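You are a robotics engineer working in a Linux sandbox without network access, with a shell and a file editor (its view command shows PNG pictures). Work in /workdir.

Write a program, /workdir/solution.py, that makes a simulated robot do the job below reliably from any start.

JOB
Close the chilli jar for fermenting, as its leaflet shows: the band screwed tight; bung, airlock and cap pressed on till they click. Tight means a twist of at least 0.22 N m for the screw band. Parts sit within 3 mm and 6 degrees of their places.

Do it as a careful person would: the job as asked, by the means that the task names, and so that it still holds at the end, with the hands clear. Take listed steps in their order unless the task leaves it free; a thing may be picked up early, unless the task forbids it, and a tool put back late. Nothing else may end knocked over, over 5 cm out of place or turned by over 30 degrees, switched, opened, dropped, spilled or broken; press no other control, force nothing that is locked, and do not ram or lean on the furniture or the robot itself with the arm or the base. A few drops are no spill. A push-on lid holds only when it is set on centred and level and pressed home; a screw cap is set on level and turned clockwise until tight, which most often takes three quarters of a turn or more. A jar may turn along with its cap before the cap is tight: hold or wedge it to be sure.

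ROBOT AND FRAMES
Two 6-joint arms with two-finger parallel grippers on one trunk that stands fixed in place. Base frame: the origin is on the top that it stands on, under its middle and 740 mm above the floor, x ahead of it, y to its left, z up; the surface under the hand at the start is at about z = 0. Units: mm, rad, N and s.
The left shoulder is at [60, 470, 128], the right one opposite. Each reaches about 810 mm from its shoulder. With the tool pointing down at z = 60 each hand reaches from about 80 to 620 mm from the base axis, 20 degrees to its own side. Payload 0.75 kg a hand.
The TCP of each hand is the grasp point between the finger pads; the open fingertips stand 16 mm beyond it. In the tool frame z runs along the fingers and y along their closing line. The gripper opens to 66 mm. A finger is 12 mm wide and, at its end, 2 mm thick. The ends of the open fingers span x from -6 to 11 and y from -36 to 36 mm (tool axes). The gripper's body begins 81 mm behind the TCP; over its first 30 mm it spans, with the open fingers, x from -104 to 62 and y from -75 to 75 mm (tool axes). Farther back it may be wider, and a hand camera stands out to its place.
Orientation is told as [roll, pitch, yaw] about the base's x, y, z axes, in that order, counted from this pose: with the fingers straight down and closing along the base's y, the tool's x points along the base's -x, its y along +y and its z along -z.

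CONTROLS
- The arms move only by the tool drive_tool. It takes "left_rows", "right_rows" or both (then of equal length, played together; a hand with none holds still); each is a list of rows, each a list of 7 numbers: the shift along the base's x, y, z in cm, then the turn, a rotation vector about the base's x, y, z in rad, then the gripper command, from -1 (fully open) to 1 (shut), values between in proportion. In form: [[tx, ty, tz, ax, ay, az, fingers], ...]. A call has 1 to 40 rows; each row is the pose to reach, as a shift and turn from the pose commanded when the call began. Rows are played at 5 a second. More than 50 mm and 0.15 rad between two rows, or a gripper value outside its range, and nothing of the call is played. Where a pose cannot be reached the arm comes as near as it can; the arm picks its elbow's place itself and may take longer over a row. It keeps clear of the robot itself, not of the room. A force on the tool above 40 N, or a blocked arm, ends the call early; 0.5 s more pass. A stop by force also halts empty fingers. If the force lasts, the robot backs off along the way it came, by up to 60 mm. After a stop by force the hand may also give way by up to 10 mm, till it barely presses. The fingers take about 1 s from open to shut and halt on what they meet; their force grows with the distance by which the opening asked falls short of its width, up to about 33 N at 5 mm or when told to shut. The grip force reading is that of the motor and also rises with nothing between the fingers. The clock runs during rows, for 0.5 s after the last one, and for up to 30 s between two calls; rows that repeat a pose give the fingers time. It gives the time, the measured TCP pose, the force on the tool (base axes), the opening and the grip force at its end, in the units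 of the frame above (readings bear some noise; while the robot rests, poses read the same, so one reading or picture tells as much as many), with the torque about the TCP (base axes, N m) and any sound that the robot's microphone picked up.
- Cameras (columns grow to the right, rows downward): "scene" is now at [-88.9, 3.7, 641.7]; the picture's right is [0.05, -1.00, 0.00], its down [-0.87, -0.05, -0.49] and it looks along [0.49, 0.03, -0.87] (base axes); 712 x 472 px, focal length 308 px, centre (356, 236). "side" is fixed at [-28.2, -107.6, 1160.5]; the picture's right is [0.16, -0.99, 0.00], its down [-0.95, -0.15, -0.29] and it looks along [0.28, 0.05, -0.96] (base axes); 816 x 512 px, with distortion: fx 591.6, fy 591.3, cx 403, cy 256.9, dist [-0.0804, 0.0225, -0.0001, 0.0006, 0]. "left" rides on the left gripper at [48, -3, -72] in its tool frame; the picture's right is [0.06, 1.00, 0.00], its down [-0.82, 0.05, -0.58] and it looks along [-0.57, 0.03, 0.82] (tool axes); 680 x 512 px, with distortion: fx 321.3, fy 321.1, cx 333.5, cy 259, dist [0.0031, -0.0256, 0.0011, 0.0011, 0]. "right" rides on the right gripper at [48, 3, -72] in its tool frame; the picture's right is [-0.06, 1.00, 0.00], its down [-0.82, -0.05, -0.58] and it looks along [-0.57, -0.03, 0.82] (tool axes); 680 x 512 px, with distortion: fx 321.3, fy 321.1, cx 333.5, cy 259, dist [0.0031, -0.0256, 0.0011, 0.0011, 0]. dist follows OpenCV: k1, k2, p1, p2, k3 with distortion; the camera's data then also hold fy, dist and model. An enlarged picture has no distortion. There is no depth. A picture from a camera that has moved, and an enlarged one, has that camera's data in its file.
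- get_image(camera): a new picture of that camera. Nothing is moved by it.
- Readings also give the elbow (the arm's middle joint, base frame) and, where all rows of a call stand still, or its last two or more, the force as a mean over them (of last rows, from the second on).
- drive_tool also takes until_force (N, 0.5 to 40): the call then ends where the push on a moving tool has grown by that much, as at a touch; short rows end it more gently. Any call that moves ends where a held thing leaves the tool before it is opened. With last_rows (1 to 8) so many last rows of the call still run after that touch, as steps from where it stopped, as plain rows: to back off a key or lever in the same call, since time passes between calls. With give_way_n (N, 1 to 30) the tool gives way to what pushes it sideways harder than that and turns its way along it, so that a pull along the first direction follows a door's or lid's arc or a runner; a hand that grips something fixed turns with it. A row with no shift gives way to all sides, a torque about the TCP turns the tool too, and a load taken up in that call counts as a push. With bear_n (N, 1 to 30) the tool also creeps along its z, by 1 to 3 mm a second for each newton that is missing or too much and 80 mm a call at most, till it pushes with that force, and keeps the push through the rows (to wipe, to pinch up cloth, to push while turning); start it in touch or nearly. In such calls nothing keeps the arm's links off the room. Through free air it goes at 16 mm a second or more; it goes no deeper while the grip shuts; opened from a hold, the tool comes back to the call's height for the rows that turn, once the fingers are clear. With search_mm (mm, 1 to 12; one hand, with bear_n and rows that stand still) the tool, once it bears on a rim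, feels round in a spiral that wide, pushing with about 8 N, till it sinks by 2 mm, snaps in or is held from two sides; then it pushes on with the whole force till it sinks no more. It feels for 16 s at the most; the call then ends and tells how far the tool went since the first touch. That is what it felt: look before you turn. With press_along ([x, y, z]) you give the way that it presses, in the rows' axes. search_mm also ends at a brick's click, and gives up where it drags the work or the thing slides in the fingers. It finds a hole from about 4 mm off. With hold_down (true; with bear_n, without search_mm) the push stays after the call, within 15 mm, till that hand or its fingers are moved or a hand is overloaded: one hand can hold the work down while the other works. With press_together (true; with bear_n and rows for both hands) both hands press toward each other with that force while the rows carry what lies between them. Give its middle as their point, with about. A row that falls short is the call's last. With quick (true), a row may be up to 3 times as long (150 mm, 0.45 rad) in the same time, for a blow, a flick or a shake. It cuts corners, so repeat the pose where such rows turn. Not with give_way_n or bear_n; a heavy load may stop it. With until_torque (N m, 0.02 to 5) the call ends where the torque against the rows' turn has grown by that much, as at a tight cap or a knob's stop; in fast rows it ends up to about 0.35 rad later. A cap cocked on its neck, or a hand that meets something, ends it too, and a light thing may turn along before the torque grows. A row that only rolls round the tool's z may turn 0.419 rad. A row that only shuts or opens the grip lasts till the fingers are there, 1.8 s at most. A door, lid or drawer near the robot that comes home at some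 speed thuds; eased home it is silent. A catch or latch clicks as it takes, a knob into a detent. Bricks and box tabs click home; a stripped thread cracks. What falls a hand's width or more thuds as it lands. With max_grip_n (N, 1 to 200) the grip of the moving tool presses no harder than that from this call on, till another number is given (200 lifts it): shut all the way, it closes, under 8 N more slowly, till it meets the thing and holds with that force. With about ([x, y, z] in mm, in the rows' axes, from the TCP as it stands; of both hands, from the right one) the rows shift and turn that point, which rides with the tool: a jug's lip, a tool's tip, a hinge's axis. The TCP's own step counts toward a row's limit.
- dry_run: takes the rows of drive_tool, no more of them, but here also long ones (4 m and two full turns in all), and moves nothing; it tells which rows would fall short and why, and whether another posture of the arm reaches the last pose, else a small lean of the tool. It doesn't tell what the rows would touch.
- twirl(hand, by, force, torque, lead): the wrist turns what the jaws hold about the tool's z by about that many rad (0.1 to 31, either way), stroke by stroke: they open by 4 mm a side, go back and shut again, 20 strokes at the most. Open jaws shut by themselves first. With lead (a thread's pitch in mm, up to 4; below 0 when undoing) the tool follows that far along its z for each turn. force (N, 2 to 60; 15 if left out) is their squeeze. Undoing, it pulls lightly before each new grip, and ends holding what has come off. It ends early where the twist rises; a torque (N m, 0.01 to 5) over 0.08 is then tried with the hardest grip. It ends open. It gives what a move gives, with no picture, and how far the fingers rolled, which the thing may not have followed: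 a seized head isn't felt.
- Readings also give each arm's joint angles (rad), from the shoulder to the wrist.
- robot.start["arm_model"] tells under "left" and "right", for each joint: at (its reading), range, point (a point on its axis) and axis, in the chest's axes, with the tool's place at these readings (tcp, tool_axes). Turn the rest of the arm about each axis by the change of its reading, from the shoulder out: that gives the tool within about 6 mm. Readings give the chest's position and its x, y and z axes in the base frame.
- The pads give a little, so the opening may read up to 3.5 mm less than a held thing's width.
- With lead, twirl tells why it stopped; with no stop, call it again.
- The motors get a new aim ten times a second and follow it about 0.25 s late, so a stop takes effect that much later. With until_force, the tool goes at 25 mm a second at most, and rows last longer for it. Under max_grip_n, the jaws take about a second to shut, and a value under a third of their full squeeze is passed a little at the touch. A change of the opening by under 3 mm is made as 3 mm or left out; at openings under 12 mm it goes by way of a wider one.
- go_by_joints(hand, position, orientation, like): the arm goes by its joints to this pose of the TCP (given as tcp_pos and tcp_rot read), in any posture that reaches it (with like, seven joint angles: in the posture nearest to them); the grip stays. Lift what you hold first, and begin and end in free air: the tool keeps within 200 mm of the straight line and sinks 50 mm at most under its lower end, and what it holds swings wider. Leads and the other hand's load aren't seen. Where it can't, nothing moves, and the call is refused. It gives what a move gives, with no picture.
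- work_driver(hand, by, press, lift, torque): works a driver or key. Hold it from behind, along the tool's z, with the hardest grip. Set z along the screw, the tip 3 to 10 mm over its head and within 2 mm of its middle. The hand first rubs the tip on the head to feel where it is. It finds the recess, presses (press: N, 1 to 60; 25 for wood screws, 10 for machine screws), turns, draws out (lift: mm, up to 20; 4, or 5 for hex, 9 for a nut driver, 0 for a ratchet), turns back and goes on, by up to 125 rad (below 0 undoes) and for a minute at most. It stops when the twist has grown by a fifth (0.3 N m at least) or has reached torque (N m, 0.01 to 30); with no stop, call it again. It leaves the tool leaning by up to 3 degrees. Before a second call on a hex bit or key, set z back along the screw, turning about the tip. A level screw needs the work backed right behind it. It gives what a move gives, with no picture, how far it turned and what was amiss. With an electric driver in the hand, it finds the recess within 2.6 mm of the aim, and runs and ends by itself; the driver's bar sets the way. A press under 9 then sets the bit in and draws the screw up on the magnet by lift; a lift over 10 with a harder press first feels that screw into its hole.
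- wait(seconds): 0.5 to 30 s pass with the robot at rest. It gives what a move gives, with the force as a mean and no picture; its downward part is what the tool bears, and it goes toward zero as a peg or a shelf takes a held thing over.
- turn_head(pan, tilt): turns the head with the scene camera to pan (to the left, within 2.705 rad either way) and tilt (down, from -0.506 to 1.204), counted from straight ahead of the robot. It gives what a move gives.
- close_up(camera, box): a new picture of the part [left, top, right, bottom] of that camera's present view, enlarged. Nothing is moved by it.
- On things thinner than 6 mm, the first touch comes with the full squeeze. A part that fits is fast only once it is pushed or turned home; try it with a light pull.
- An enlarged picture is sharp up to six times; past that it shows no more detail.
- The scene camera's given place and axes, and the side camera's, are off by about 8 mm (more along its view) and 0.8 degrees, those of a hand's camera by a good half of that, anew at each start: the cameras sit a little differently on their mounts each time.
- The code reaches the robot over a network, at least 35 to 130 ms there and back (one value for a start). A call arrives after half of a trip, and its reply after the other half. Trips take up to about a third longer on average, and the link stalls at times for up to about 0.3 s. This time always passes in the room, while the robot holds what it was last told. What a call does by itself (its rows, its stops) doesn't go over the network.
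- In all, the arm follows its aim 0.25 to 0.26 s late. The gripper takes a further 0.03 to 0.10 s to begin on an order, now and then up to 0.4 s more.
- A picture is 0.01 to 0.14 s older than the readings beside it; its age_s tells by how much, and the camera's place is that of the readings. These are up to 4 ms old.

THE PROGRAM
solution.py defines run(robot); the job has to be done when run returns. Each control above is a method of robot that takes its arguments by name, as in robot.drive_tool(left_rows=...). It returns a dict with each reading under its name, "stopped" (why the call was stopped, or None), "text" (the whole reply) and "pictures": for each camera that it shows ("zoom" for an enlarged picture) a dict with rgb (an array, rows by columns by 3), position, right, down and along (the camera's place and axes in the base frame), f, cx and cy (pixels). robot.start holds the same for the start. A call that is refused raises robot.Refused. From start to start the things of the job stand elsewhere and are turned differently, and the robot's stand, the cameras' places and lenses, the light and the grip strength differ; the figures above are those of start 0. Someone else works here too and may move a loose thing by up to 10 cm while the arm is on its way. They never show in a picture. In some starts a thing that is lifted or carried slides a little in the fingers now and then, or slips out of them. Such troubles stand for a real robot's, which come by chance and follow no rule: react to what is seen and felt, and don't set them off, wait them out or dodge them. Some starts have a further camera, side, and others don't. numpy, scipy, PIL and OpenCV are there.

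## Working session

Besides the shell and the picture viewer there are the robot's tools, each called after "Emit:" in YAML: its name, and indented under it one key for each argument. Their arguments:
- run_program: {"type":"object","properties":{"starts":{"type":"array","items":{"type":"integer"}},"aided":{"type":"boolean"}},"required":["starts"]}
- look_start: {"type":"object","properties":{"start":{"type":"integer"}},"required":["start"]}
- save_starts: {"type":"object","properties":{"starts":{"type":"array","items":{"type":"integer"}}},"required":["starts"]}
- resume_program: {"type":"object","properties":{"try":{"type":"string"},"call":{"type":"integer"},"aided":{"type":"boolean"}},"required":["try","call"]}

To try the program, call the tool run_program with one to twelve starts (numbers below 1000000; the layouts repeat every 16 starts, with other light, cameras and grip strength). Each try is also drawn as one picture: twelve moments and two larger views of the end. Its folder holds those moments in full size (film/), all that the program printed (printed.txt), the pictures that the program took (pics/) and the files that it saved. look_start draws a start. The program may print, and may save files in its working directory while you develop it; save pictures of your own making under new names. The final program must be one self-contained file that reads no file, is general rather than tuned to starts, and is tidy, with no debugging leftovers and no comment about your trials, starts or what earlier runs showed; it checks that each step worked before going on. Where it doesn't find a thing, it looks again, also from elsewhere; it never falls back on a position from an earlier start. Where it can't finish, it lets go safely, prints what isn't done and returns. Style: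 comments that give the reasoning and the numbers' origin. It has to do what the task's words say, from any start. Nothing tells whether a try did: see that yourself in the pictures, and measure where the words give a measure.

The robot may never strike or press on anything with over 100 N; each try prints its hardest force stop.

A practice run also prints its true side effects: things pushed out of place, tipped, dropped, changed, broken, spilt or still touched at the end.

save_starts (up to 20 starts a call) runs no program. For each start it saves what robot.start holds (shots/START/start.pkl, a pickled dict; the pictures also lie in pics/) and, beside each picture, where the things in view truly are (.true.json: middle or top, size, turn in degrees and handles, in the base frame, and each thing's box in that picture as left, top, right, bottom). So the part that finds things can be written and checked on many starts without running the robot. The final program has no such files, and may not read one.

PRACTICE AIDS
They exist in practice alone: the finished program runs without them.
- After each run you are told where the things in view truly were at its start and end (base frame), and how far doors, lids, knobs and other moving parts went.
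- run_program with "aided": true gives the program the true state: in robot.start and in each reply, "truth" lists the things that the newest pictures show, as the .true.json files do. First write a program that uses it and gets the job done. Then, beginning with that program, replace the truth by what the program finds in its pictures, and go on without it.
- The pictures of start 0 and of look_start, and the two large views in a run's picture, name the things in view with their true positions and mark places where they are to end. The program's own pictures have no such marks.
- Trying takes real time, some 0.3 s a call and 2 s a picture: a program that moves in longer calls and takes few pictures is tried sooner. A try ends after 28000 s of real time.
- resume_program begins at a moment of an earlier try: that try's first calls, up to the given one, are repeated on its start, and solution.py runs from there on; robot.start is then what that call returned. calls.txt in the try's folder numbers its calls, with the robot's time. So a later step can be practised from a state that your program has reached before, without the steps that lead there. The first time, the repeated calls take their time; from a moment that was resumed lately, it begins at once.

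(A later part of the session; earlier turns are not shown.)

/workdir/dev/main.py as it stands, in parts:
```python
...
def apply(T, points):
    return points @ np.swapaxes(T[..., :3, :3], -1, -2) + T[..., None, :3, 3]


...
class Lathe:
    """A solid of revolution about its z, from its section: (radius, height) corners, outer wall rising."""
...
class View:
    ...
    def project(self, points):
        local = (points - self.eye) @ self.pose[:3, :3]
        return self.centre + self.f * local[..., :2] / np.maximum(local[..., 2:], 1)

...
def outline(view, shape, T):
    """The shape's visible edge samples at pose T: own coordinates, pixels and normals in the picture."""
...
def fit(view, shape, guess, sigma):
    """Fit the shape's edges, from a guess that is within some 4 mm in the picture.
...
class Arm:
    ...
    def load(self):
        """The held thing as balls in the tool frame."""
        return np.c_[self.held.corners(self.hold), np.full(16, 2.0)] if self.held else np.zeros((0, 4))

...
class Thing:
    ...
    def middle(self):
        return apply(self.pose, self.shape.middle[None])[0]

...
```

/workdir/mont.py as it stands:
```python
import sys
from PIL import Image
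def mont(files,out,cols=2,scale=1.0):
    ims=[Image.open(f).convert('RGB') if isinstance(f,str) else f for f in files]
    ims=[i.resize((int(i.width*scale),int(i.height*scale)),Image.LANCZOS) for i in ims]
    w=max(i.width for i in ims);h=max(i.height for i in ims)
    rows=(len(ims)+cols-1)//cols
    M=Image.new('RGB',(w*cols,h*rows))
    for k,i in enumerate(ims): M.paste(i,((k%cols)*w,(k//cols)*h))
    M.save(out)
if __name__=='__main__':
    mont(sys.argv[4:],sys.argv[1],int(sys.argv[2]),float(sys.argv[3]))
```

```bash
cd /workdir && cat dev/off.py; cat dev/mv.py; cat ed.py; for s in 48 49 50 51; do echo == $s; grep -E "HOLD airlock|SETON airlock|PICK airlock" runs/030_start$s/log.txt | cut -c1-170; done
```

```text
import sys;sys.path.insert(0,'/workdir/dev');sys.path.insert(0,'/workdir')
from main import *
import main,glob,json,pickle,re,time,os
from PIL import Image
from mont import mont
np.set_printoptions(precision=2,suppress=True,linewidth=220)
LONG={'jar':'chilli jar','weight':'stoneware weight','seal':'rubber seal','insert':'lid insert','band':'screw band','bung':'rubber bung','airlock':'airlock','float':'airlock float','cap':'airlock cap'}
def truth(s):return {x['name']:x for x in json.load(open(f'/workdir/shots/{s%16}/pics/000_scene.true.json'))['things']}
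def load(run,n):
    fs=[g for g in sorted(glob.glob(f'{run}/pics/*.png')) if '/000_' not in g];k=numbers(run).index(n);sm=lambda g:np.array(Image.open(g).convert('RGB').resize((64,48)),float)
    ref=sm(f'{run}/v/{n:03d}.jpg');f=min(fs[max(k-3,0):k+5],key=lambda g:np.abs(sm(g)-ref).mean());p=json.load(open(f[:-4]+'.json'));p['rgb']=np.array(Image.open(f).convert('RGB'))
    d=pickle.load(open(f'{run}/v/{n:03d}.pkl','rb'));v=View(p,d['camera'],d['stance']);v.pose=d['pose'];v.n=n;v.d=d
    v.blocked=np.unpackbits(d['blocked'])[:v.blocked.size].reshape(v.blocked.shape).copy()
    v.solids=[(SHAPES.get(k,FILLING),T) for k,T in d['solids']];return v
def numbers(run):return [int(os.path.basename(f)[:3]) for f in sorted(glob.glob(run+'/v/*.pkl')) if '/000.' not in f]
def draw(v,items,crop=None):
    im=v.rgb.copy()
    for sh,T in items:
        for p in outline(v,sh,T)[1][::2]:cv2.circle(im,tuple(np.round(p*8).astype(int)),5,(0,255,0),-1,cv2.LINE_AA,3)
    return Image.fromarray(im)
import sys,glob
sys.path.insert(0,'/workdir');from mont import mont
run=glob.glob(f'/workdir/runs/{sys.argv[1]}*')[0];cols=int(sys.argv[2]);sc=float(sys.argv[3])
fs=[f'{run}/v/{int(n):03d}.jpg' for n in sys.argv[4:]] or sorted(glob.glob(run+'/v/*.jpg'))
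mont(fs,'/workdir/tmp/a.png',cols,sc)
def sub(f,a,b,n=1):
    s=open('/workdir/src/'+f).read()
    assert s.count(a)>=1,(f,a)
    open('/workdir/src/'+f,'w').write(s.replace(a,b) if n==0 else s.replace(a,b,n))
def between(f,a,b,new):
    s=open('/workdir/src/'+f).read();i=s.index(a);j=s.index(b,i)
    open('/workdir/src/'+f,'w').write(s[:i]+new+s[j:])
== 48
PICK airlock left cost 5.3 lean 60 at [ 225. -115.   16.] [-0.77  0.63  0.  ] q [ 1.48  0.64  1.39 -0.54  0.77  1.12]
SETON airlock q [0.58 0.17 1.94 0.99 1.46 1.04]
HOLD airlock True d [ 1.4 -0.  -0.3] tilt 0.5 w 30.8
HOLD airlock True d [-0.  0.  0.] tilt 0.0 w 30.8
== 49
PICK airlock right cost 6.5 lean 60 at [ 475. -115.   16.] [-0.96  0.29  0.  ] q [-0.98  0.6   1.46  0.59  0.95  1.56]
SETON airlock q [-0.99  0.43  1.51 -1.14  1.17  1.82]
HOLD airlock True d [-0.4 -0.1 -0.3] tilt 1.1 w 30.8
SETON airlock q [-1.03  0.3   1.74 -1.28  0.89  1.82]
HOLD airlock True d [ 0.2 -0.  -0.2] tilt 0.1 w 30.8
SETON airlock q [-1.1   0.19  1.9  -1.43  0.59  1.8 ]
HOLD airlock True d [ 0.1 -0.  -0.1] tilt 0.1 w 30.8
HOLD airlock True d [-0.   0.   0.1] tilt 0.1 w 30.8
PICK airlock right cost 4.8 lean 70 at [ 217. -141.   16.] [0.71 0.71 0.  ] q [-1.05  0.56  1.48 -0.1   1.39 -0.23]
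SETON airlock q [-0.96  0.63  1.29 -1.22  1.49  1.94]
HOLD airlock True d [ 1.2 -0.1  1. ] tilt 0.7 w 30.4
SETON airlock q [-0.96  0.47  1.58 -1.35  1.23  2.  ]
HOLD airlock True d [ 0.1 -0.1  0.1] tilt 0.1 w 30.4
SETON airlock q [-1.    0.33  1.81 -1.52  0.96  2.05]
HOLD airlock True d [ 0.2 -0.  -0.4] tilt 0.1 w 30.4
HOLD airlock True d [0. 0. 0.] tilt 0.0 w 30.4
PICK airlock right cost 4.9 lean 90 at [ 245. -113.   16.] [0.71 0.71 0.  ] q [-1.07  0.45  1.63 -0.02  1.02 -0.27]
SETON airlock q [-0.93  0.74  1.34 -1.52  1.63  2.1 ]
HOLD airlock True d [-0.1 -0.2  0.7] tilt 0.1 w 30.4
SETON airlock q [-0.93  0.59  1.64 -1.67  1.41  2.25]
HOLD airlock True d [ 0.1  0.  -0.1] tilt 0.1 w 30.4
SETON airlock q [-0.95  0.93  0.96 -1.46  1.87  1.93]
HOLD airlock True d [ 0.2  0.  -0.3] tilt 0.2 w 30.4
HOLD airlock True d [ 0.1 -0.  -0.2] tilt 0.2 w 30.4
PICK airlock right cost 5.6 lean 70 at [235. -90.  16.] [1. 0. 0.] q [-0.93  0.56  1.48 -0.3   1.28  2.32]
SETON airlock q [-0.96  0.47  1.58 -1.34  1.22 -1.14]
HOLD airlock True d [ 0.  -0.4 -2.3] tilt 0.5 w 30.4
HOLD airlock True d [ 0.1 -0.  -0.2] tilt 0.0 w 30.4
SETON airlock q [-0.98  0.83  0.94 -1.15  1.76 -1.25]
HOLD airlock True d [ 0.1  0.  -0. ] tilt 0.1 w 30.4
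HOLD airlock True d [ 0.1  0.  -0.2] tilt 0.0 w 30.4
== 50
PICK airlock left cost 6.3 lean 50 at [234. 250.  16.] [-0.98 -0.21  0.  ] q [ 1.55  0.08  2.44 -0.85  0.99  2.37]
PICK airlock left cost 5.1 lean 70 at [187. 191.  16.] [-0.95 -0.3   0.  ] q [ 1.51  0.13  2.2  -0.42  0.95 -1.07]
SETON airlock q [ 0.41  0.09  2.17  1.23  1.44 -2.27]
HOLD airlock False d [0. 0. 0.] tilt 0.0 w 30.4
SETON airlock q [ 1.58  0.03  2.25 -1.29  1.36  2.23]
HOLD airlock True d [-3.7 -0.5 -2.9] tilt 1.7 w 30.4
SETON airlock q [ 1.56 -0.09  2.44 -1.51  1.16  2.27]
HOLD airlock True d [ 3.  -1.   2.5] tilt 2.8 w 30.4
HOLD airlock True d [-0.8  1.1  0.9] tilt 1.0 w 30.4
PICK airlock left cost 4.7 lean 80 at [156.  85.  16.] [-0. -1.  0.] q [ 1.36  0.55  1.48 -0.03  1.29 -0.21]
SETON airlock q [ 1.58  0.25  2.08 -1.25  1.65  2.35]
HOLD airlock True d [-1.5  0.  -1.6] tilt 0.1 w 30.7
SETON airlock q [ 0.42  0.31  2.    1.2   1.71 -2.38]
HOLD airlock True d [ 0.2 -0.2  0.2] tilt 0.4 w 30.4
SETON airlock q [ 0.38  0.05  2.41  1.56  1.37 -2.46]
HOLD airlock True d [ 0.4 -0.4  3.1] tilt 1.0 w 30.4
HOLD airlock True d [0.  0.2 1. ] tilt 1.5 w 30.4
PICK airlock right cost 4.9 lean 70 at [156.  85.  16.] [-0. -1.  0.] q [-1.38  0.51  1.58 -0.07  0.71  0.36]
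SETON airlock q [-1.1   0.68  1.22 -1.37  0.7  -1.38]
HOLD airlock True d [-2.5 -0.2 -1.3] tilt 0.3 w 30.4
HOLD airlock True d [-2.8 -0.1  1.6] tilt 1.1 w 30.4
SETON airlock q [-1.48  0.65  1.24  1.44  0.63  1.59]
HOLD airlock True d [-0.2 -0.1  0.2] tilt 0.1 w 30.4
HOLD airlock True d [ 0.1 -0.  -0.2] tilt 0.1 w 30.4
SETON airlock q [-1.1   0.68  1.2  -1.32  0.7  -1.43]
HOLD airlock True d [-2.6 -0.7 -0.6] tilt 0.5 w 30.4
HOLD airlock True d [0.  0.7 3.6] tilt 1.8 w 30.4
HOLD airlock True d [-0.1 -0.1  0. ] tilt 0.1 w 30.4
PICK airlock left cost 4.7 lean 90 at [156.  87.  16.] [-0. -1.  0.] q [ 1.34  0.43  1.67  0.    1.05 -0.24]
SETON airlock q [ 0.36  0.28  2.22  1.45  1.67 -2.52]
HOLD airlock True d [-0.1 -0.4 -1.2] tilt 0.6 w 30.4
SETON airlock q [ 1.62  0.23  2.31 -1.53  1.61  2.52]
HOLD airlock True d [ 0.2 -0.  -0.5] tilt 2.8 w 30.4
== 51
PICK airlock right cost 5.8 lean 70 at [189. -37.  16.] [ 0.55 -0.84  0.  ] q [-1.06  0.32  1.89 -0.46  0.82  1.32]
SETON airlock q [-0.99  0.5   1.55 -1.26  1.47 -1.16]
HOLD airlock True d [-0.4  0.2 -1. ] tilt 0.1 w 30.8
HOLD airlock True d [ 0.1  0.  -0.1] tilt 0.0 w 30.8
SETON airlock q [-1.05  0.22  2.   -1.62  0.96 -1.06]
HOLD airlock True d [ 0.2 -0.   0. ] tilt 0.1 w 30.8
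HOLD airlock True d [ 0.   0.1 -0. ] tilt 0.1 w 30.8
SETON airlock q [-1.05  0.85  0.91 -1.12  1.98 -1.24]
HOLD airlock True d [ 0.2 -0.2  0.1] tilt 0.1 w 30.8
HOLD airlock True d [ 0.1  0.2 -0.1] tilt 0.1 w 30.8
```

```bash
cd /workdir && sed -n 1853,1866p runs/030_start50/log.txt | cut -c1-260; python3 -c "
import pickle,numpy as np
np.set_printoptions(precision=2,suppress=True)
for n in (447,449,459):
    print(n,pickle.load(open('runs/030_start50/v/%d.pkl'%n,'rb'))['stance'])
"; grep -n -E "^ *45[6-9]" runs/030_start50/calls.txt | cut -c1-600
```

```text
  #455 t665 l n4 [0. 0. 0.] {'max_grip_n': 33} p [142.7, 177.1, 22.7] F [-0.4, -2.3, 4.9] T [0.06, 0.18, 0.12] w 30.4 33.4
  #456 t667 l n6 [-0.45 -4.79 41.93]  p [142.0, 178.1, 56.0] F [-0.1, 0.0, -5.1] T [-0.13, -0.05, 0.06] w 30.4 33.2
CHECKPOINT 456 call 456
STEP airlock t 666.8 cpu 62
SETON airlock q [ 0.41  0.09  2.17  1.23  1.44 -2.27]
  #457 t672 l n22 [ 38.54  -4.74 155.17]  p [181.6, 167.8, 214.2] F [6.6, -4.1, 0.9] T [0.12, 0.11, -0.09] w 30.4 33.3
  #458 t673 l n5 [70.72 -3.07  9.52]  p [249.0, 164.5, 223.3] F [-7.0, 1.3, -1.1] T [0.0, 0.04, 0.17] w 30.4 32.9
  v459 airlock sup 0.22 sh 0.95 at [254.5 178.5 171.5] ax [-21.4 -36.2  38.9] d [ 1.3  0.1 -0.4]
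HOLD airlock False d [0. 0. 0.] tilt 0.0 w 30.4
TROUBLE the airlock is not seen in the fingers
CHECKPOINT 459 call 459
STEP airlock t 673.4 cpu 62
SETON airlock q [ 1.58  0.03  2.25 -1.29  1.36  2.23]
  #460 t678 l n21 [-47.22  89.25 -88.27]  p [206.3, 254.1, 137.6] F [4.5, -5.2, 0.6] T [0.06, 0.13, -0.09] w 30.4 32.8
447 [ 1.58  0.01  2.08 -0.36  1.19 -1.11]
449 [ 1.54  0.07  2.15 -0.39  1.05 -1.09]
459 [ 0.47 -0.03  2.08  1.24  1.46 -2.05]
456:456 666.8 s drive_tool
457:457 671.9 s drive_tool
458:458 673.4 s drive_tool
459:459 673.5 s close_up
```

```bash
cd /workdir && for s in 48 49 50 51; do echo == $s; grep -B3 -E "HOLD airlock" runs/030_start$s/log.txt | grep -E "^  v[0-9]+ airlock sup" | cut -c1-130; done; cat mont.py
```

```text
== 48
  v363 airlock sup 0.50 sh 0.82 at [252.  156.8 177.9] ax [ 0.3  0.1 57.3] d [0.2 0.9 0.8]
  v365 airlock sup 0.53 sh 0.82 at [240.3 144.9 147.5] ax [-0.1 -0.4 57.3] d [-0.   0.3 -0.1]
== 49
  v445 airlock sup 0.65 sh 0.87 at [169.4  50.7 180.9] ax [-0.2  0.8 57.3] d [ 0.   0.1 -0.2]
  v451 airlock sup 0.68 sh 0.87 at [173.   54.  173.2] ax [ 0.2  0.7 57.3] d [ 0.2 -0.2  0.2]
  v457 airlock sup 0.65 sh 0.87 at [179.5  56.9 174.5] ax [ 0.1  0.1 57.3] d [ 0.1 -0.1  0.1]
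  v466 airlock sup 0.60 sh 0.86 at [ 217.4 -139.9   50.1] ax [40.4 40.6  0. ] d [ 0.1  0.1 -0.1]
  v494 airlock sup 0.57 sh 0.86 at [166.2  49.  175.1] ax [-0.4  0.3 57.3] d [-0.1 -0.1  0.3]
  v502 airlock sup 0.60 sh 0.87 at [168.4  51.1 176.4] ax [ 0.1  0.4 57.3] d [0.3 0.2 0.1]
  v509 airlock sup 0.69 sh 0.87 at [173.   53.9 177.8] ax [-0.   0.  57.3] d [ 0.5 -0.2 -0.1]
  v518 airlock sup 0.71 sh 0.87 at [ 245.1 -113.6   50.8] ax [40.8 40.3  0.1] d [0.1 0.1 0. ]
  v556 airlock sup 0.41 sh 0.89 at [181.2  40.2 178.3] ax [ 0.4 -0.1 57.3] d [-0.8 -0.1  0.2]
  v564 airlock sup 0.45 sh 0.89 at [164.7  46.4 178.3] ax [-0.  -0.2 57.3] d [ 0.2 -0.2  0.1]
  v574 airlock sup 0.46 sh 0.89 at [185.4  21.9 177.9] ax [ 0.1 -0.2 57.3] d [ 0.1 -0.5 -0.1]
  v583 airlock sup 0.53 sh 0.89 at [234.  -90.3  51.8] ax [57.3 -0.  -0.1] d [ 0.1 -0.   0.3]
  v617 airlock sup 0.44 sh 0.84 at [196.6  25.1 180.8] ax [-0.1 -0.3 57.3] d [ 0.9 -1.1  1.3]
  v619 airlock sup 0.48 sh 0.84 at [182.8  40.  148.4] ax [ 0.3  0.2 57.3] d [ 0.3 -0.4 -0. ]
  v629 airlock sup 0.48 sh 0.84 at [199.1  34.6 177.3] ax [-0.3  0.2 57.3] d [ 0.3  0.1 -0.1]
  v632 airlock sup 0.50 sh 0.84 at [182.2  39.6 147.9] ax [-0.1  0.1 57.3] d [ 0.4 -0.1 -0.1]
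== 50
  v459 airlock sup 0.22 sh 0.95 at [254.5 178.5 171.5] ax [-21.4 -36.2  38.9] d [ 1.3  0.1 -0.4]
  v465 airlock sup 0.39 sh 0.87 at [270.9 172.8 181.2] ax [ 1.4  0.7 57.3] d [-0.1  0.2 -0.7]
  v471 airlock sup 0.43 sh 0.86 at [272.4 168.3 173.9] ax [-2.5  1.6 57.2] d [ 0.1 -0.2  0.6]
  v479 airlock sup 0.56 sh 0.86 at [159.3  85.5  49.3] ax [ -1.3 -57.3   0.4] d [ 0.7  0.1 -1.3]
  v514 airlock sup 0.48 sh 0.88 at [270.8 180.3 179.2] ax [ 0.   0.2 57.3] d [-0.1 -0.1 -0.7]
  v521 airlock sup 0.50 sh 0.89 at [240.1 160.2 175.5] ax [-0.3 -0.7 57.3] d [-0.5  0.2 -0.2]
  v528 airlock sup 0.43 sh 0.89 at [246.4 152.9 175.6] ax [ 0.7  0.6 57.3] d [-0.5 -2.2  0.7]
  v536 airlock sup 0.60 sh 0.89 at [156.8  86.4  52. ] ax [ -0.6 -57.3   1.4] d [ 0.4  0.  -0.9]
  v570 airlock sup 0.51 sh 0.84 at [257.2 155.8 176.6] ax [ 0.1  0.2 57.3] d [-0.6  0.8  0.3]
  v572 airlock sup 0.54 sh 0.78 at [250.5 176.1 142. ] ax [ 0.8 -0.8 57.3] d [-1.4  3.6 -0.9]
  v591 airlock sup 0.51 sh 0.78 at [241.1 160.9 181. ] ax [-0.4 -0.4 57.3] d [ 0.   0.1 -0.3]
  v593 airlock sup 0.51 sh 0.78 at [252.6 172.3 144.9] ax [ 0.1  0.2 57.3] d [-0.1 -0.3 -0. ]
  v613 airlock sup 0.35 sh 0.76 at [259.2 157.1 181.8] ax [ 0.  -0.5 57.3] d [-1.4  1.5 -0. ]
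  v616 airlock sup 0.54 sh 0.76 at [252.2 178.8 146.5] ax [-0.4 -2.  57.3] d [-0.1  3.4 -1.2]
  v636 airlock sup 0.46 sh 0.76 at [155.6  87.3  54.3] ax [  0.3 -57.3  -0.3] d [0.1 0.1 0. ]
  v669 airlock sup 0.46 sh 0.89 at [252.4 174.  177. ] ax [-0.1 -0.3 57.3] d [ 0.4  1.  -0.2]
  v682 airlock sup 0.25 sh 0.86 at [294.   14.2  50.9] ax [-57.2   1.4   2.1] d [-0.4 -0.2  0.8]
== 51
  v362 airlock sup 0.46 sh 0.89 at [157.1   5.7 177.1] ax [ 0.1 -0.3 57.3] d [ 0.4 -0.4  0.4]
  v364 airlock sup 0.48 sh 0.89 at [139.2  12.1 145.5] ax [-0.1  0.2 57.3] d [ 0.3 -0.2 -0.1]
  v378 airlock sup 0.48 sh 0.89 at [150.4  -0.9 179. ] ax [ 0.1 -0.3 57.3] d [0.2 0.  0. ]
  v381 airlock sup 0.47 sh 0.89 at [140.3  13.2 146.8] ax [-0.3 -0.1 57.3] d [-0.1  0.1  0.2]
  v395 airlock sup 0.46 sh 0.89 at [159.2  14.4 177.4] ax [ 0.4  0.4 57.3] d [ 0.3 -0.2 -0.2]
  v398 airlock sup 0.50 sh 0.89 at [141.7  11.7 148.5] ax [ 0.  -0.1 57.3] d [ 0.4  0.1 -0.1]
import sys
from PIL import Image
def mont(files,out,cols=2,scale=1.0):
    ims=[Image.open(f).convert('RGB') if isinstance(f,str) else f for f in files]
    ims=[i.resize((int(i.width*scale),int(i.height*scale)),Image.LANCZOS) for i in ims]
    w=max(i.width for i in ims);h=max(i.height for i in ims)
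    rows=(len(ims)+cols-1)//cols
    M=Image.new('RGB',(w*cols,h*rows))
    for k,i in enumerate(ims): M.paste(i,((k%cols)*w,(k//cols)*h))
    M.save(out)
if __name__=='__main__':
    mont(sys.argv[4:],sys.argv[1],int(sys.argv[2]),float(sys.argv[3]))
```

```bash
cd /workdir && cat > tmp/m.py <<'E'
import sys;sys.path.insert(0,'/workdir/dev')
from off import *
items=[('030_start48',365),('030_start49',632),('030_start50',572),('030_start51',364)]
ims=[]
for r,n in items:
    v=load('runs/'+r,n);ims.append(Image.fromarray(v.rgb))
mont(ims,'tmp/a.png',2,1.0)
E
python3 tmp/m.py
```

```text
(no output)
```

View /workdir/tmp/a.png

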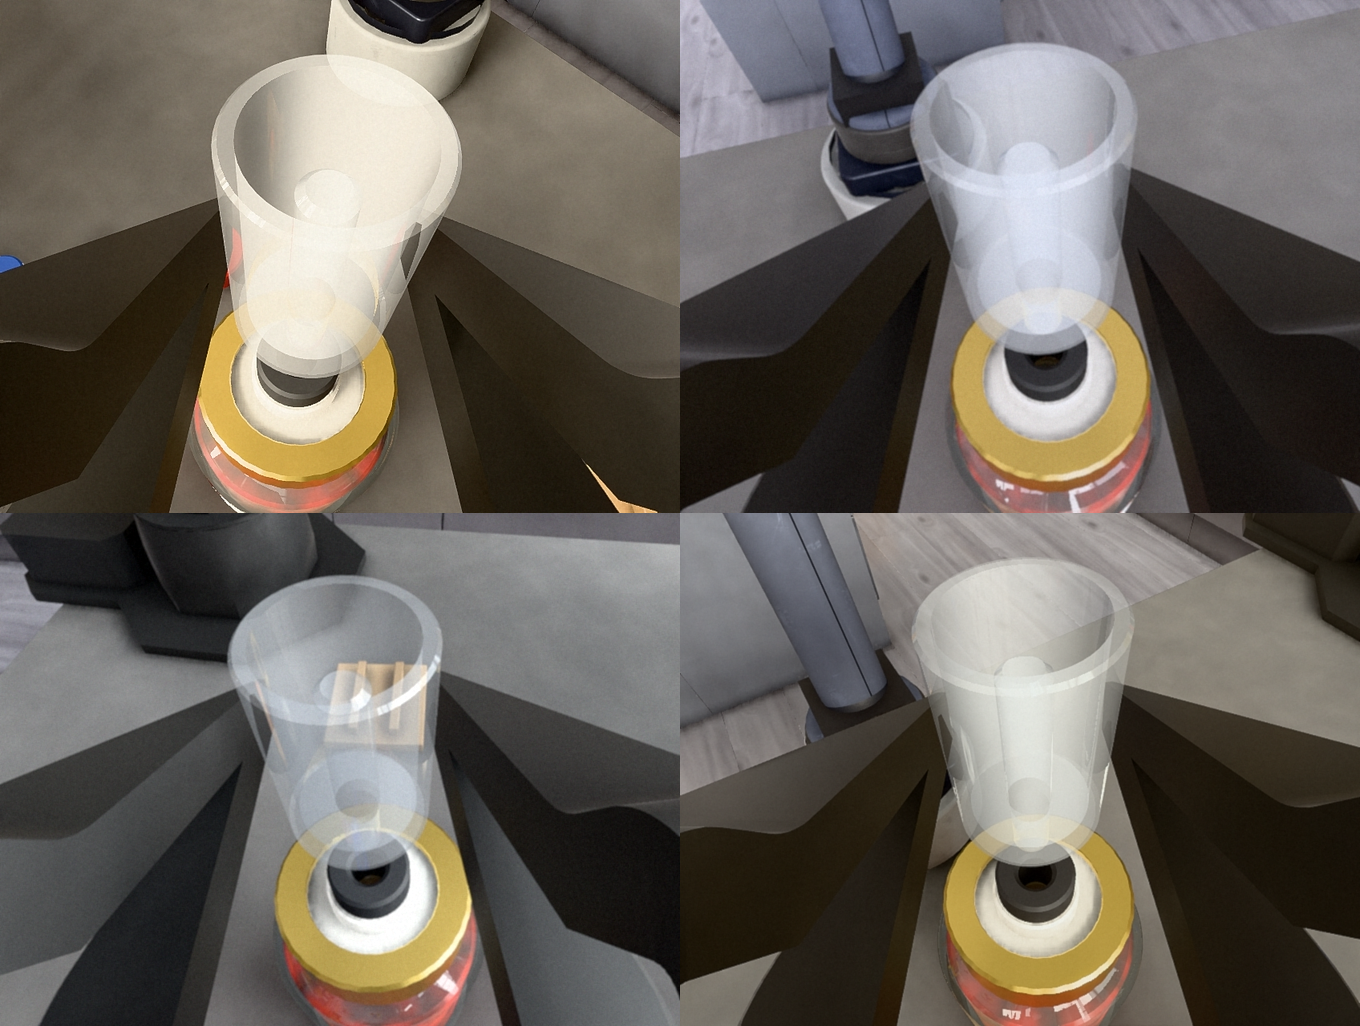

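```bash
cd /workdir && cat > tmp/m.py <<'E'
import sys;sys.path.insert(0,'/workdir/dev')
from off import *
items=[('030_start48',365),('030_start49',632),('030_start50',593),('030_start51',364)]
ims=[]
A=Lathe('white',[(0,0),(3,0),(4.5,1.5),(4.5,16),(15,16),(16,17),(16,65.6),(15.6,66),(13,66),(13,19),(5,19),(5,56),(0,56)],clear=True)
for r,n in items:
    v=load('runs/'+r,n);T=[f for k,f in v.d['fits'] if k=='airlock'][0][0]
    v.solids=[]
    f=fit(v,A,T,[1,1,1,.03,.03]);print(f.support,(inv(T)@f.pose)[:3,2:].T)
    c=v.project(apply(f.pose,A.middle[None])[0]).astype(int)
    im=Image.fromarray(v.rgb).crop((c[0]-170,c[1]-230,c[0]+170,c[1]+170))
    a=np.array(im).astype(float);g=cv2.GaussianBlur(a,(0,0),12);a=np.clip(128+3*(a-g),0,255).astype(np.uint8)
    a=cv2.resize(a,None,fx=1.5,fy=1.5,interpolation=cv2.INTER_CUBIC);b=a.copy()
    for p in outline(v,A,f.pose)[1]:cv2.circle(b,tuple(np.round(((p-[c[0]-170,c[1]-230]+.5)*1.5-.5)*8).astype(int)),8,(0,200,0),-1,cv2.LINE_AA,3)
    ims+=[Image.fromarray(a),Image.fromarray(b)]
mont(ims,'tmp/a.png',4,0.95)
E
python3 tmp/m.py
```

```text
0.34192751589573106 [[ 0.    0.    1.  ]
 [-0.2  -0.09  0.24]]
0.3270325045921815 [[ 0.    0.    1.  ]
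 [-0.13  0.02  0.19]]
0.3585150160466282 [[ 0.   -0.    1.  ]
 [-0.14  0.06  0.73]]
0.350471026339307 [[ 0.   -0.    1.  ]
 [-0.03  0.01  0.07]]
```

View /workdir/tmp/a.png

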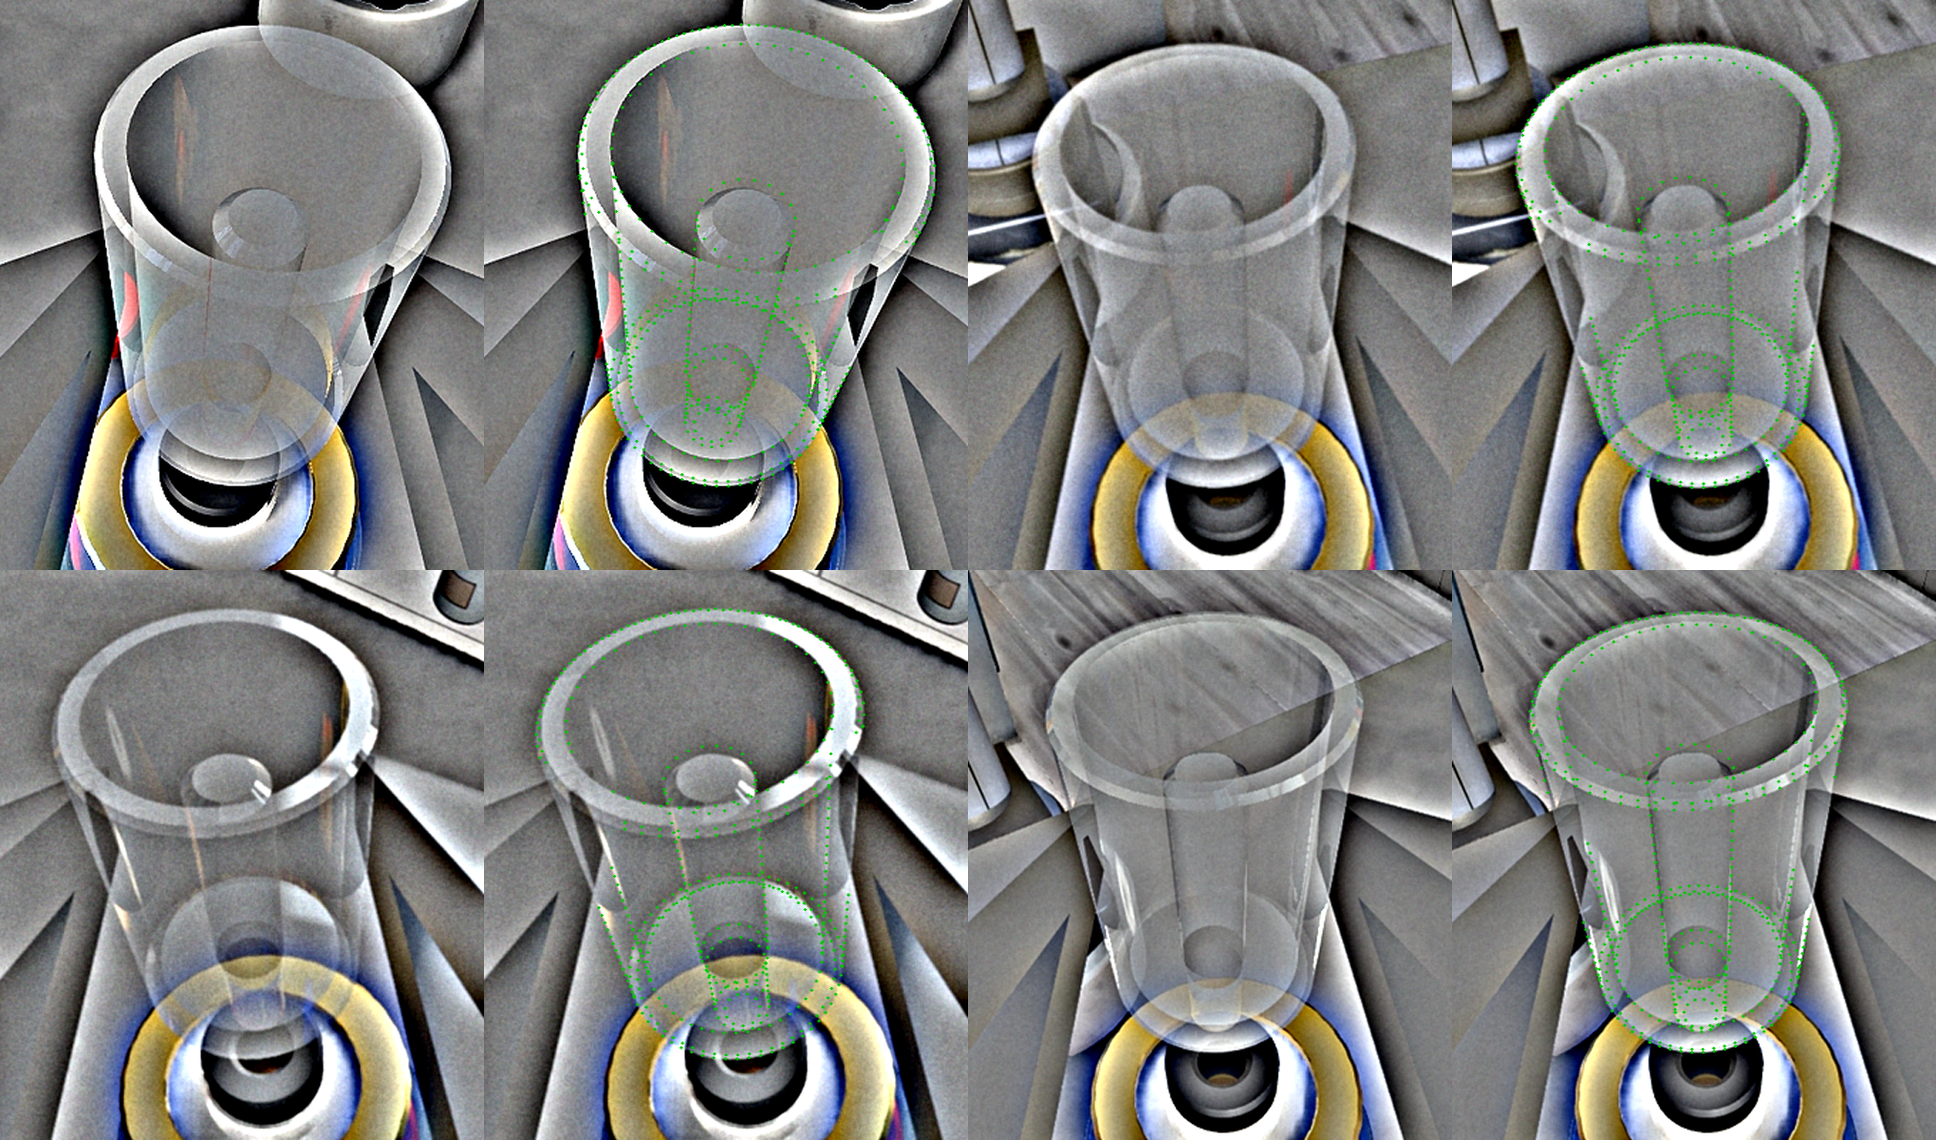

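```bash
cd /workdir && for s in 48 49 50 51 53; do echo == $s; awk '/^SETON/{n=$2} /^LOWER/&&n{print n,$0;n=""} /^CHECK /{print "    ",$0} /^TROUBLE/{print "      ",$0}' runs/030_start$s/log.txt | sed -E 's/([0-9]\.[0-9]{2})[0-9]+/\1/g; s/ +/ /g' | cut -c1-100 | grep -v "jar is not" | paste -sd';' | cut -c1-2200; done
```

```text
== 48
weight LOWER [ 1.2 -0.6 0.2]; CHECK weight [1.9 0.29 0.19] 0.06 0 0.73; TROUBLE the seal has left the fingers;seal LOWER [-0.9 -0.1 -0.2];seal LOWER [-0.1 0.4 0.4]; CHECK seal [-0.23 0.21 1.75] 2.70 0 0.73;insert LOWER [ 0.2 -0.1 1.4]; CHECK insert [ 0.04 0.02 -0.02] 0.27 0 0.74;band LOWER [-0.3 0.5 5.2]; CHECK band [-0.06 0.1 0.9 ] 0.21 1.10 0.85; CHECK band [ 0.02 -0.13 -0.37] 0.14 0 0.85;bung LOWER [ 1.4 -2.6 3.5]; CHECK bung [ 0.6 -1.41 6.36] 2.92 3.48 0.48; CHECK bung [ 0.02 -0.15 -0.18] 0.36 0 0.75;airlock LOWER [ 0. -0.1 1.1]; CHECK airlock [-0.07 -0.19 1.82] 0.22 1.06 0.71; CHECK airlock [-0.02 -0.06 0.92] 0.20 0 0.76;float LOWER [-0.4 -0.4 0.5]; CHECK float [-1.77 -0.05 2.62] 0.32 0 0.89;cap LOWER [-0.6 0.5 2.3]; CHECK cap [ 0.01 -0.04 2.18] 0.22 2.25 0.89; CHECK cap [ 0.01 -0. 0.02] 0.21 0 0.88
== 49
weight LOWER [-1. -0.7 0.6]; CHECK weight [-1.79 -0.29 0.31] 0.18 0 0.68;seal LOWER [-0.4 0.2 0.5]; CHECK seal [-0.02 0.08 0.37] 1.64 0 0.88;insert LOWER [0.2 0.4 0.6]; CHECK insert [ 0.01 -0.02 -0.1 ] 0.30 0 0.68;band LOWER [ 0.1 -0. 5.2]; CHECK band [-0.01 0.14 1.13] 0.34 1.35 0.85; CHECK band [ 0.06 -0.15 -0.39] 0.31 0 0.82; TROUBLE the bung lies the other way round;bung LOWER [ 1.2 -0.2 0.2];bung LOWER [ 0.3 -0.1 1.7]; CHECK bung [-0.06 -0.01 1.73] 0.58 1.65 0.83; CHECK bung [-0.03 0.02 0.36] 0.61 0 0.83;airlock LOWER [-1. -0.7 -1. ];airlock LOWER [-0.2 0.2 4.1];airlock LOWER [ 0. 1.5 -0.6];airlock LOWER [ 0.2 0.5 14.8]; TROUBLE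 the airlock has met the rim;airlock LOWER [0.4 0. 2.1]; CHECK airlock [-0.93 -1.03 3.9 ] 0.49 2.14 0.47; CHECK airlock [-0.77 -1.12 2.11] 0.47 0 0.48;float LOWER [0.2 0.5 1.5]; CHECK float [ 0.11 -0.81 2.8 ] 0.46 0 0.86;cap LOWER [ 0.2 -0.8 4.4]; CHECK cap [-0.02 -0.01 4.24] 0.52 4.39 0.88; CHECK cap [-0.03 0.05 0.19] 0.49 0 0.89
== 50
weight LOWER [ 0.3 -0.3 0.4]; CHECK weight [0. 0.02 0.04] 0.17 0 0.69;seal LOWER [ 0.3 -1.2 2.8]; CHECK seal [ 2.65 -2.03 2.24] 4.87 0 0.91; TROUBLE the seal is not in its seat;seal LOWER [ 0.2 -0.2 3.7]; CHECK seal [-0.02 0.04 0.19] 2.77 0 0.91;insert LOWER [-1.7 0.5 -0.2];insert LOWER [-0.4 -1.3 2.1]; CHECK insert [-0.7 0.06 0.61] 3.02 0 0.75;band LOWER [0.7 0.4 5.3]; CHECK band [-0.05 0.13 1.11] 0.23 1.35 0.84; CHECK band [ 0.15 -0.11 -0.4 ] 0.20 0 0.87;bung LOWER [ 0. -1. 2.3]; CHECK bung [ 0.09 -0.12 2.1 ] 0.53 2.27 0.76; CHECK bung [ 0.12 -0.13 -0.2 ] 0.52 0 0.76; TROUBLE the airlock is not where it was; TROUBLE the airlock is not seen in the fingers;airlock LOWER [0.8 0.5 3. ];airlock LOWER [ 0.3 -0.8 -0.6];airlock LOWER [-0.1 0.6 19.2]; TROUBLE the airlock has met the rim;airlock LOWER [ 2.3 -1.2 16.7]; TROUBLE the airlock has met the rim;airlock LOWER [-0. -0.4 15.3]; TROUBLE the airlock has met the rim; TROUBLE the airlock has swung in the fingers;airlock LOWER [-0.8 -0.7 4.2]
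== 51
weight LOWER [-0.2 0.3 -0. ]; CHECK weight [-0.59 1.25 0.36] 0.42 0 0.73;seal LOWER [-0.6 0.5 2.8]; CHECK seal [ 0. -0.05 -0.3 ] 2.92 0 0.89;insert LOWER [ 1. -1.2 1.5]; CHECK insert [-0.04 0.13 0.27] 0.67 0 0.74;band LOWER [ 0.7 -1.6 13.4]; TROUBLE the band has met the rim;band LOWER [-0.4 -1. 4.3]; CHECK band [-0.02 0.18 -0.11] 0.55 0.24 0.85; CHECK band [ 0.04 -0.21 -0.48] 0.54 0 0.84;bung LOWER [ 0.3 -1.3 2.4]; CHECK bung [-0.02 0.06 2.91] 0.71 2.38 0.83; CHECK bung [ 0.1 -0.26 -0.33] 0.73 0 0.82;airlock LOWER [ 0.2 0.4 15.9]; TROUBLE the airlock has met the rim;airlock LOWER [ 0.2 0.6 16.8]; TROUBLE the airlock has met the rim;airlock LOWER [ 1. -0.1 2.4]; TROUBLE the right arm was stopped: row 1 steps farther than a row can; nothing moved; TROUBLE the right arm was stopped: row 1 steps farther than a row can; nothing moved; CHECK airlock [-0.08 -0.92 3.64] 0.36 2.35 0.39; CHECK airlock [-0.02 -0.13 0.41] 0.41 0 0.40;float LOWER [0.1 0.6 1. ]; CHECK float [-0.16 2.16 2.67] 0.78 0 0.86;cap LOWER [-0.5 -1.3 1.1]; CHECK cap [ 0.04 -0.12 0.91] 0.74 1.06 0.88; CHECK cap [ 0.02 -0.04 -0.06] 0.68 0 0.89
== 53
weight LOWER [ 0.5 0.2 -0. ]; CHECK weight [0.99 0.19 0.25] 0.17 0 0.68;seal LOWER [-0.5 -0.3 1.8]; TROUBLE the seal is not in its seat; TROUBLE the seal is nowhere to be seen; TROUBLE the seal is nowhere to be seen; TROUBLE the seal is nowhere to be seen; TROUBLE the seal is nowhere to be seen; TROUBLE the seal is nowhere to be seen; TROUBLE the seal is nowhere to be seen; TROUBLE the seal is nowhere to be seen; TROUBLE the seal is nowhere to be seen; TROUBLE the seal is nowhere to be seen; TROUBLE the seal is nowhere to be seen; TROUBLE the seal is nowhere to be seen
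```

```bash
cd /workdir && grep -E "^AIM" runs/030_start4[89]/log.txt runs/030_start5[01]/log.txt | sed -E 's/.*start([0-9]+).log.txt:AIM/\1/; s/ +/ /g' | awk '{print}' | tr -d '[]' | awk '{printf "%s:%s(%.1f,%.1f) ", $1,$4,$2-$6,$3-$7} END{print ""}' | fold -w 200; for s in 48 49 50 51; do grep -E "^press|^twist" runs/030_start$s/log.txt | awk '{printf "%s %s %.1f; ", $1,$2,($1=="press"?$3:$4)} END{print ""}' | sed -E 's/([0-9]\.[0-9]{2})[0-9]+/\1/g' | cut -c1-900; done
```

```text
48:106.9(0.1,-0.2) 48:106.8(0.4,-0.4) 48:106.4(1.9,0.2) 48:106.8(1.3,0.1) 48:109.(0.1,1.3) 48:108.2(-1.0,1.0) 48:112.(0.9,-0.2) 48:111.7(0.6,0.3) 48:119.1(1.1,-1.5) 48:119.9(0.5,-0.8) 48:130.2(-0.5,-0
.5) 48:131.1(-0.2,-0.8) 48:181.4(0.3,-1.0) 48:179.6(0.0,-1.3) 48:179.7(-1.9,-1.8) 48:180.1(1.2,-1.5) 49:106.7(-0.1,-0.1) 49:106.8(0.0,-0.2) 49:106.7(-0.4,-0.1) 49:106.9(-0.2,-0.3) 49:108.8(-0.6,-1.5) 
49:108.5(-0.3,-1.6) 49:112.(0.0,-1.2) 49:111.4(-0.1,0.0) 49:120.7(-0.6,0.0) 49:120.8(-0.3,0.3) 49:130.2(-0.6,0.1) 49:129.5(-0.6,-0.4) 49:130.2(-0.9,-0.2) 49:129.9(-0.5,-0.2) 49:179.8(-1.3,-1.3) 49:179
.6(-1.7,-0.9) 49:181.6(-2.3,-1.1) 49:180.3(-1.7,-1.7) 50:106.7(0.2,-0.2) 50:106.9(0.2,-0.1) 50:106.7(-0.3,0.0) 50:106.4(0.6,0.0) 50:106.9(3.7,-0.9) 50:106.6(4.4,-0.5) 50:110.1(3.7,1.7) 50:109.8(1.4,0.
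4) 50:109.3(2.9,0.8) 50:109.3(3.0,1.0) 50:108.2(1.4,0.1) 50:112.5(-0.3,-1.2) 50:112.(-0.5,-0.4) 50:119.4(0.8,-0.6) 50:119.9(1.3,-1.0) 50:128.5(-1.1,0.2) 50:128.(-1.1,0.0) 50:128.4(0.5,-1.6) 50:128.6(0
.2,-1.7) 50:128.8(-1.4,-1.2) 50:128.(-0.6,-1.5) 51:105.5(-0.2,-0.6) 51:105.8(-0.3,-0.6) 51:106.1(-0.6,-0.6) 51:105.8(-0.6,-0.5) 51:108.9(-1.8,1.3) 51:107.2(-1.9,1.3) 51:112.(-0.5,0.7) 51:112.(-0.6,0.1
) 51:111.9(-0.3,0.8) 51:111.4(-0.2,0.6) 51:118.6(-0.6,-0.8) 51:119.1(-0.5,-1.7) 51:128.9(-0.8,-1.4) 51:128.6(-0.8,-1.7) 51:128.3(-0.6,-1.4) 51:129.3(-0.1,-1.1) 51:129.7(-0.3,-1.6) 51:129.5(-0.3,-1.8) 
51:180.(0.4,-3.0) 51:179.5(-0.3,-2.9) 51:180.2(-0.4,-0.5) 51:180.9(0.8,-0.9) 
twist 0.25 1.4; twist 0.5 1.3; twist 0.75 1.1; twist 1.0 1.0; twist 1.25 0.8; twist 1.5 0.6; twist 1.75 0.4; twist 2.0 0.2; twist 2.25 0.0; twist 2.5 -0.2; twist 2.75 -0.3; twist 3.0 -0.4; twist 3.25 -0.6; twist 3.5 -0.4; twist 3.75 -0.5; twist 4.0 -0.6; twist 4.12 -0.6; press 8 0.9; press 12 0.8; press 16 0.7; press 20 0.6; press 8 0.7; press 12 -0.3; press 8 -0.5; 
twist 0.25 1.2; twist 0.5 1.1; twist 0.75 0.9; twist 1.0 0.8; twist 1.25 0.5; twist 1.5 0.4; twist 1.75 0.2; twist 2.0 0.1; twist 2.25 -0.0; twist 2.5 -0.2; twist 2.75 -0.3; twist 3.0 -0.4; twist 3.25 -0.6; twist 3.5 -0.7; twist 3.75 -0.9; twist 4.0 -0.9; twist 4.12 -1.0; twist 4.24 -1.1; press 8 1.2; press 12 1.1; press 16 1.0; press 20 0.9; press 24 0.0; press 8 1.2; press 12 0.7; press 16 0.2; press 8 2.0; press 12 0.7; 
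twist 0.25 2.1; twist 0.5 2.1; twist 0.75 2.0; twist 1.0 1.8; twist 1.25 1.7; twist 1.5 1.5; twist 1.75 1.4; twist 2.0 1.2; twist 2.25 1.0; twist 2.5 0.6; twist 2.75 0.4; twist 3.0 0.3; twist 3.25 0.1; twist 3.5 0.2; twist 3.75 -0.0; twist 3.87 -0.1; twist 3.99 -0.1; press 8 1.5; press 12 1.5; press 16 1.3; press 20 0.4; 
twist 0.25 1.7; twist 0.5 1.5; twist 0.75 1.4; twist 1.0 1.3; twist 1.25 1.2; twist 1.5 1.2; twist 1.75 1.1; twist 2.0 1.1; twist 2.25 0.9; twist 2.5 0.7; twist 2.75 0.4; twist 3.0 0.3; twist 3.25 0.3; twist 3.5 0.1; twist 3.75 -0.2; twist 4.0 -0.3; twist 4.12 -0.7; press 8 1.1; press 12 1.1; press 16 1.1; press 20 0.2; press 8 2.8; press 12 2.4; press 16 1.5; press 8 1.3; press 12 0.3; 
```

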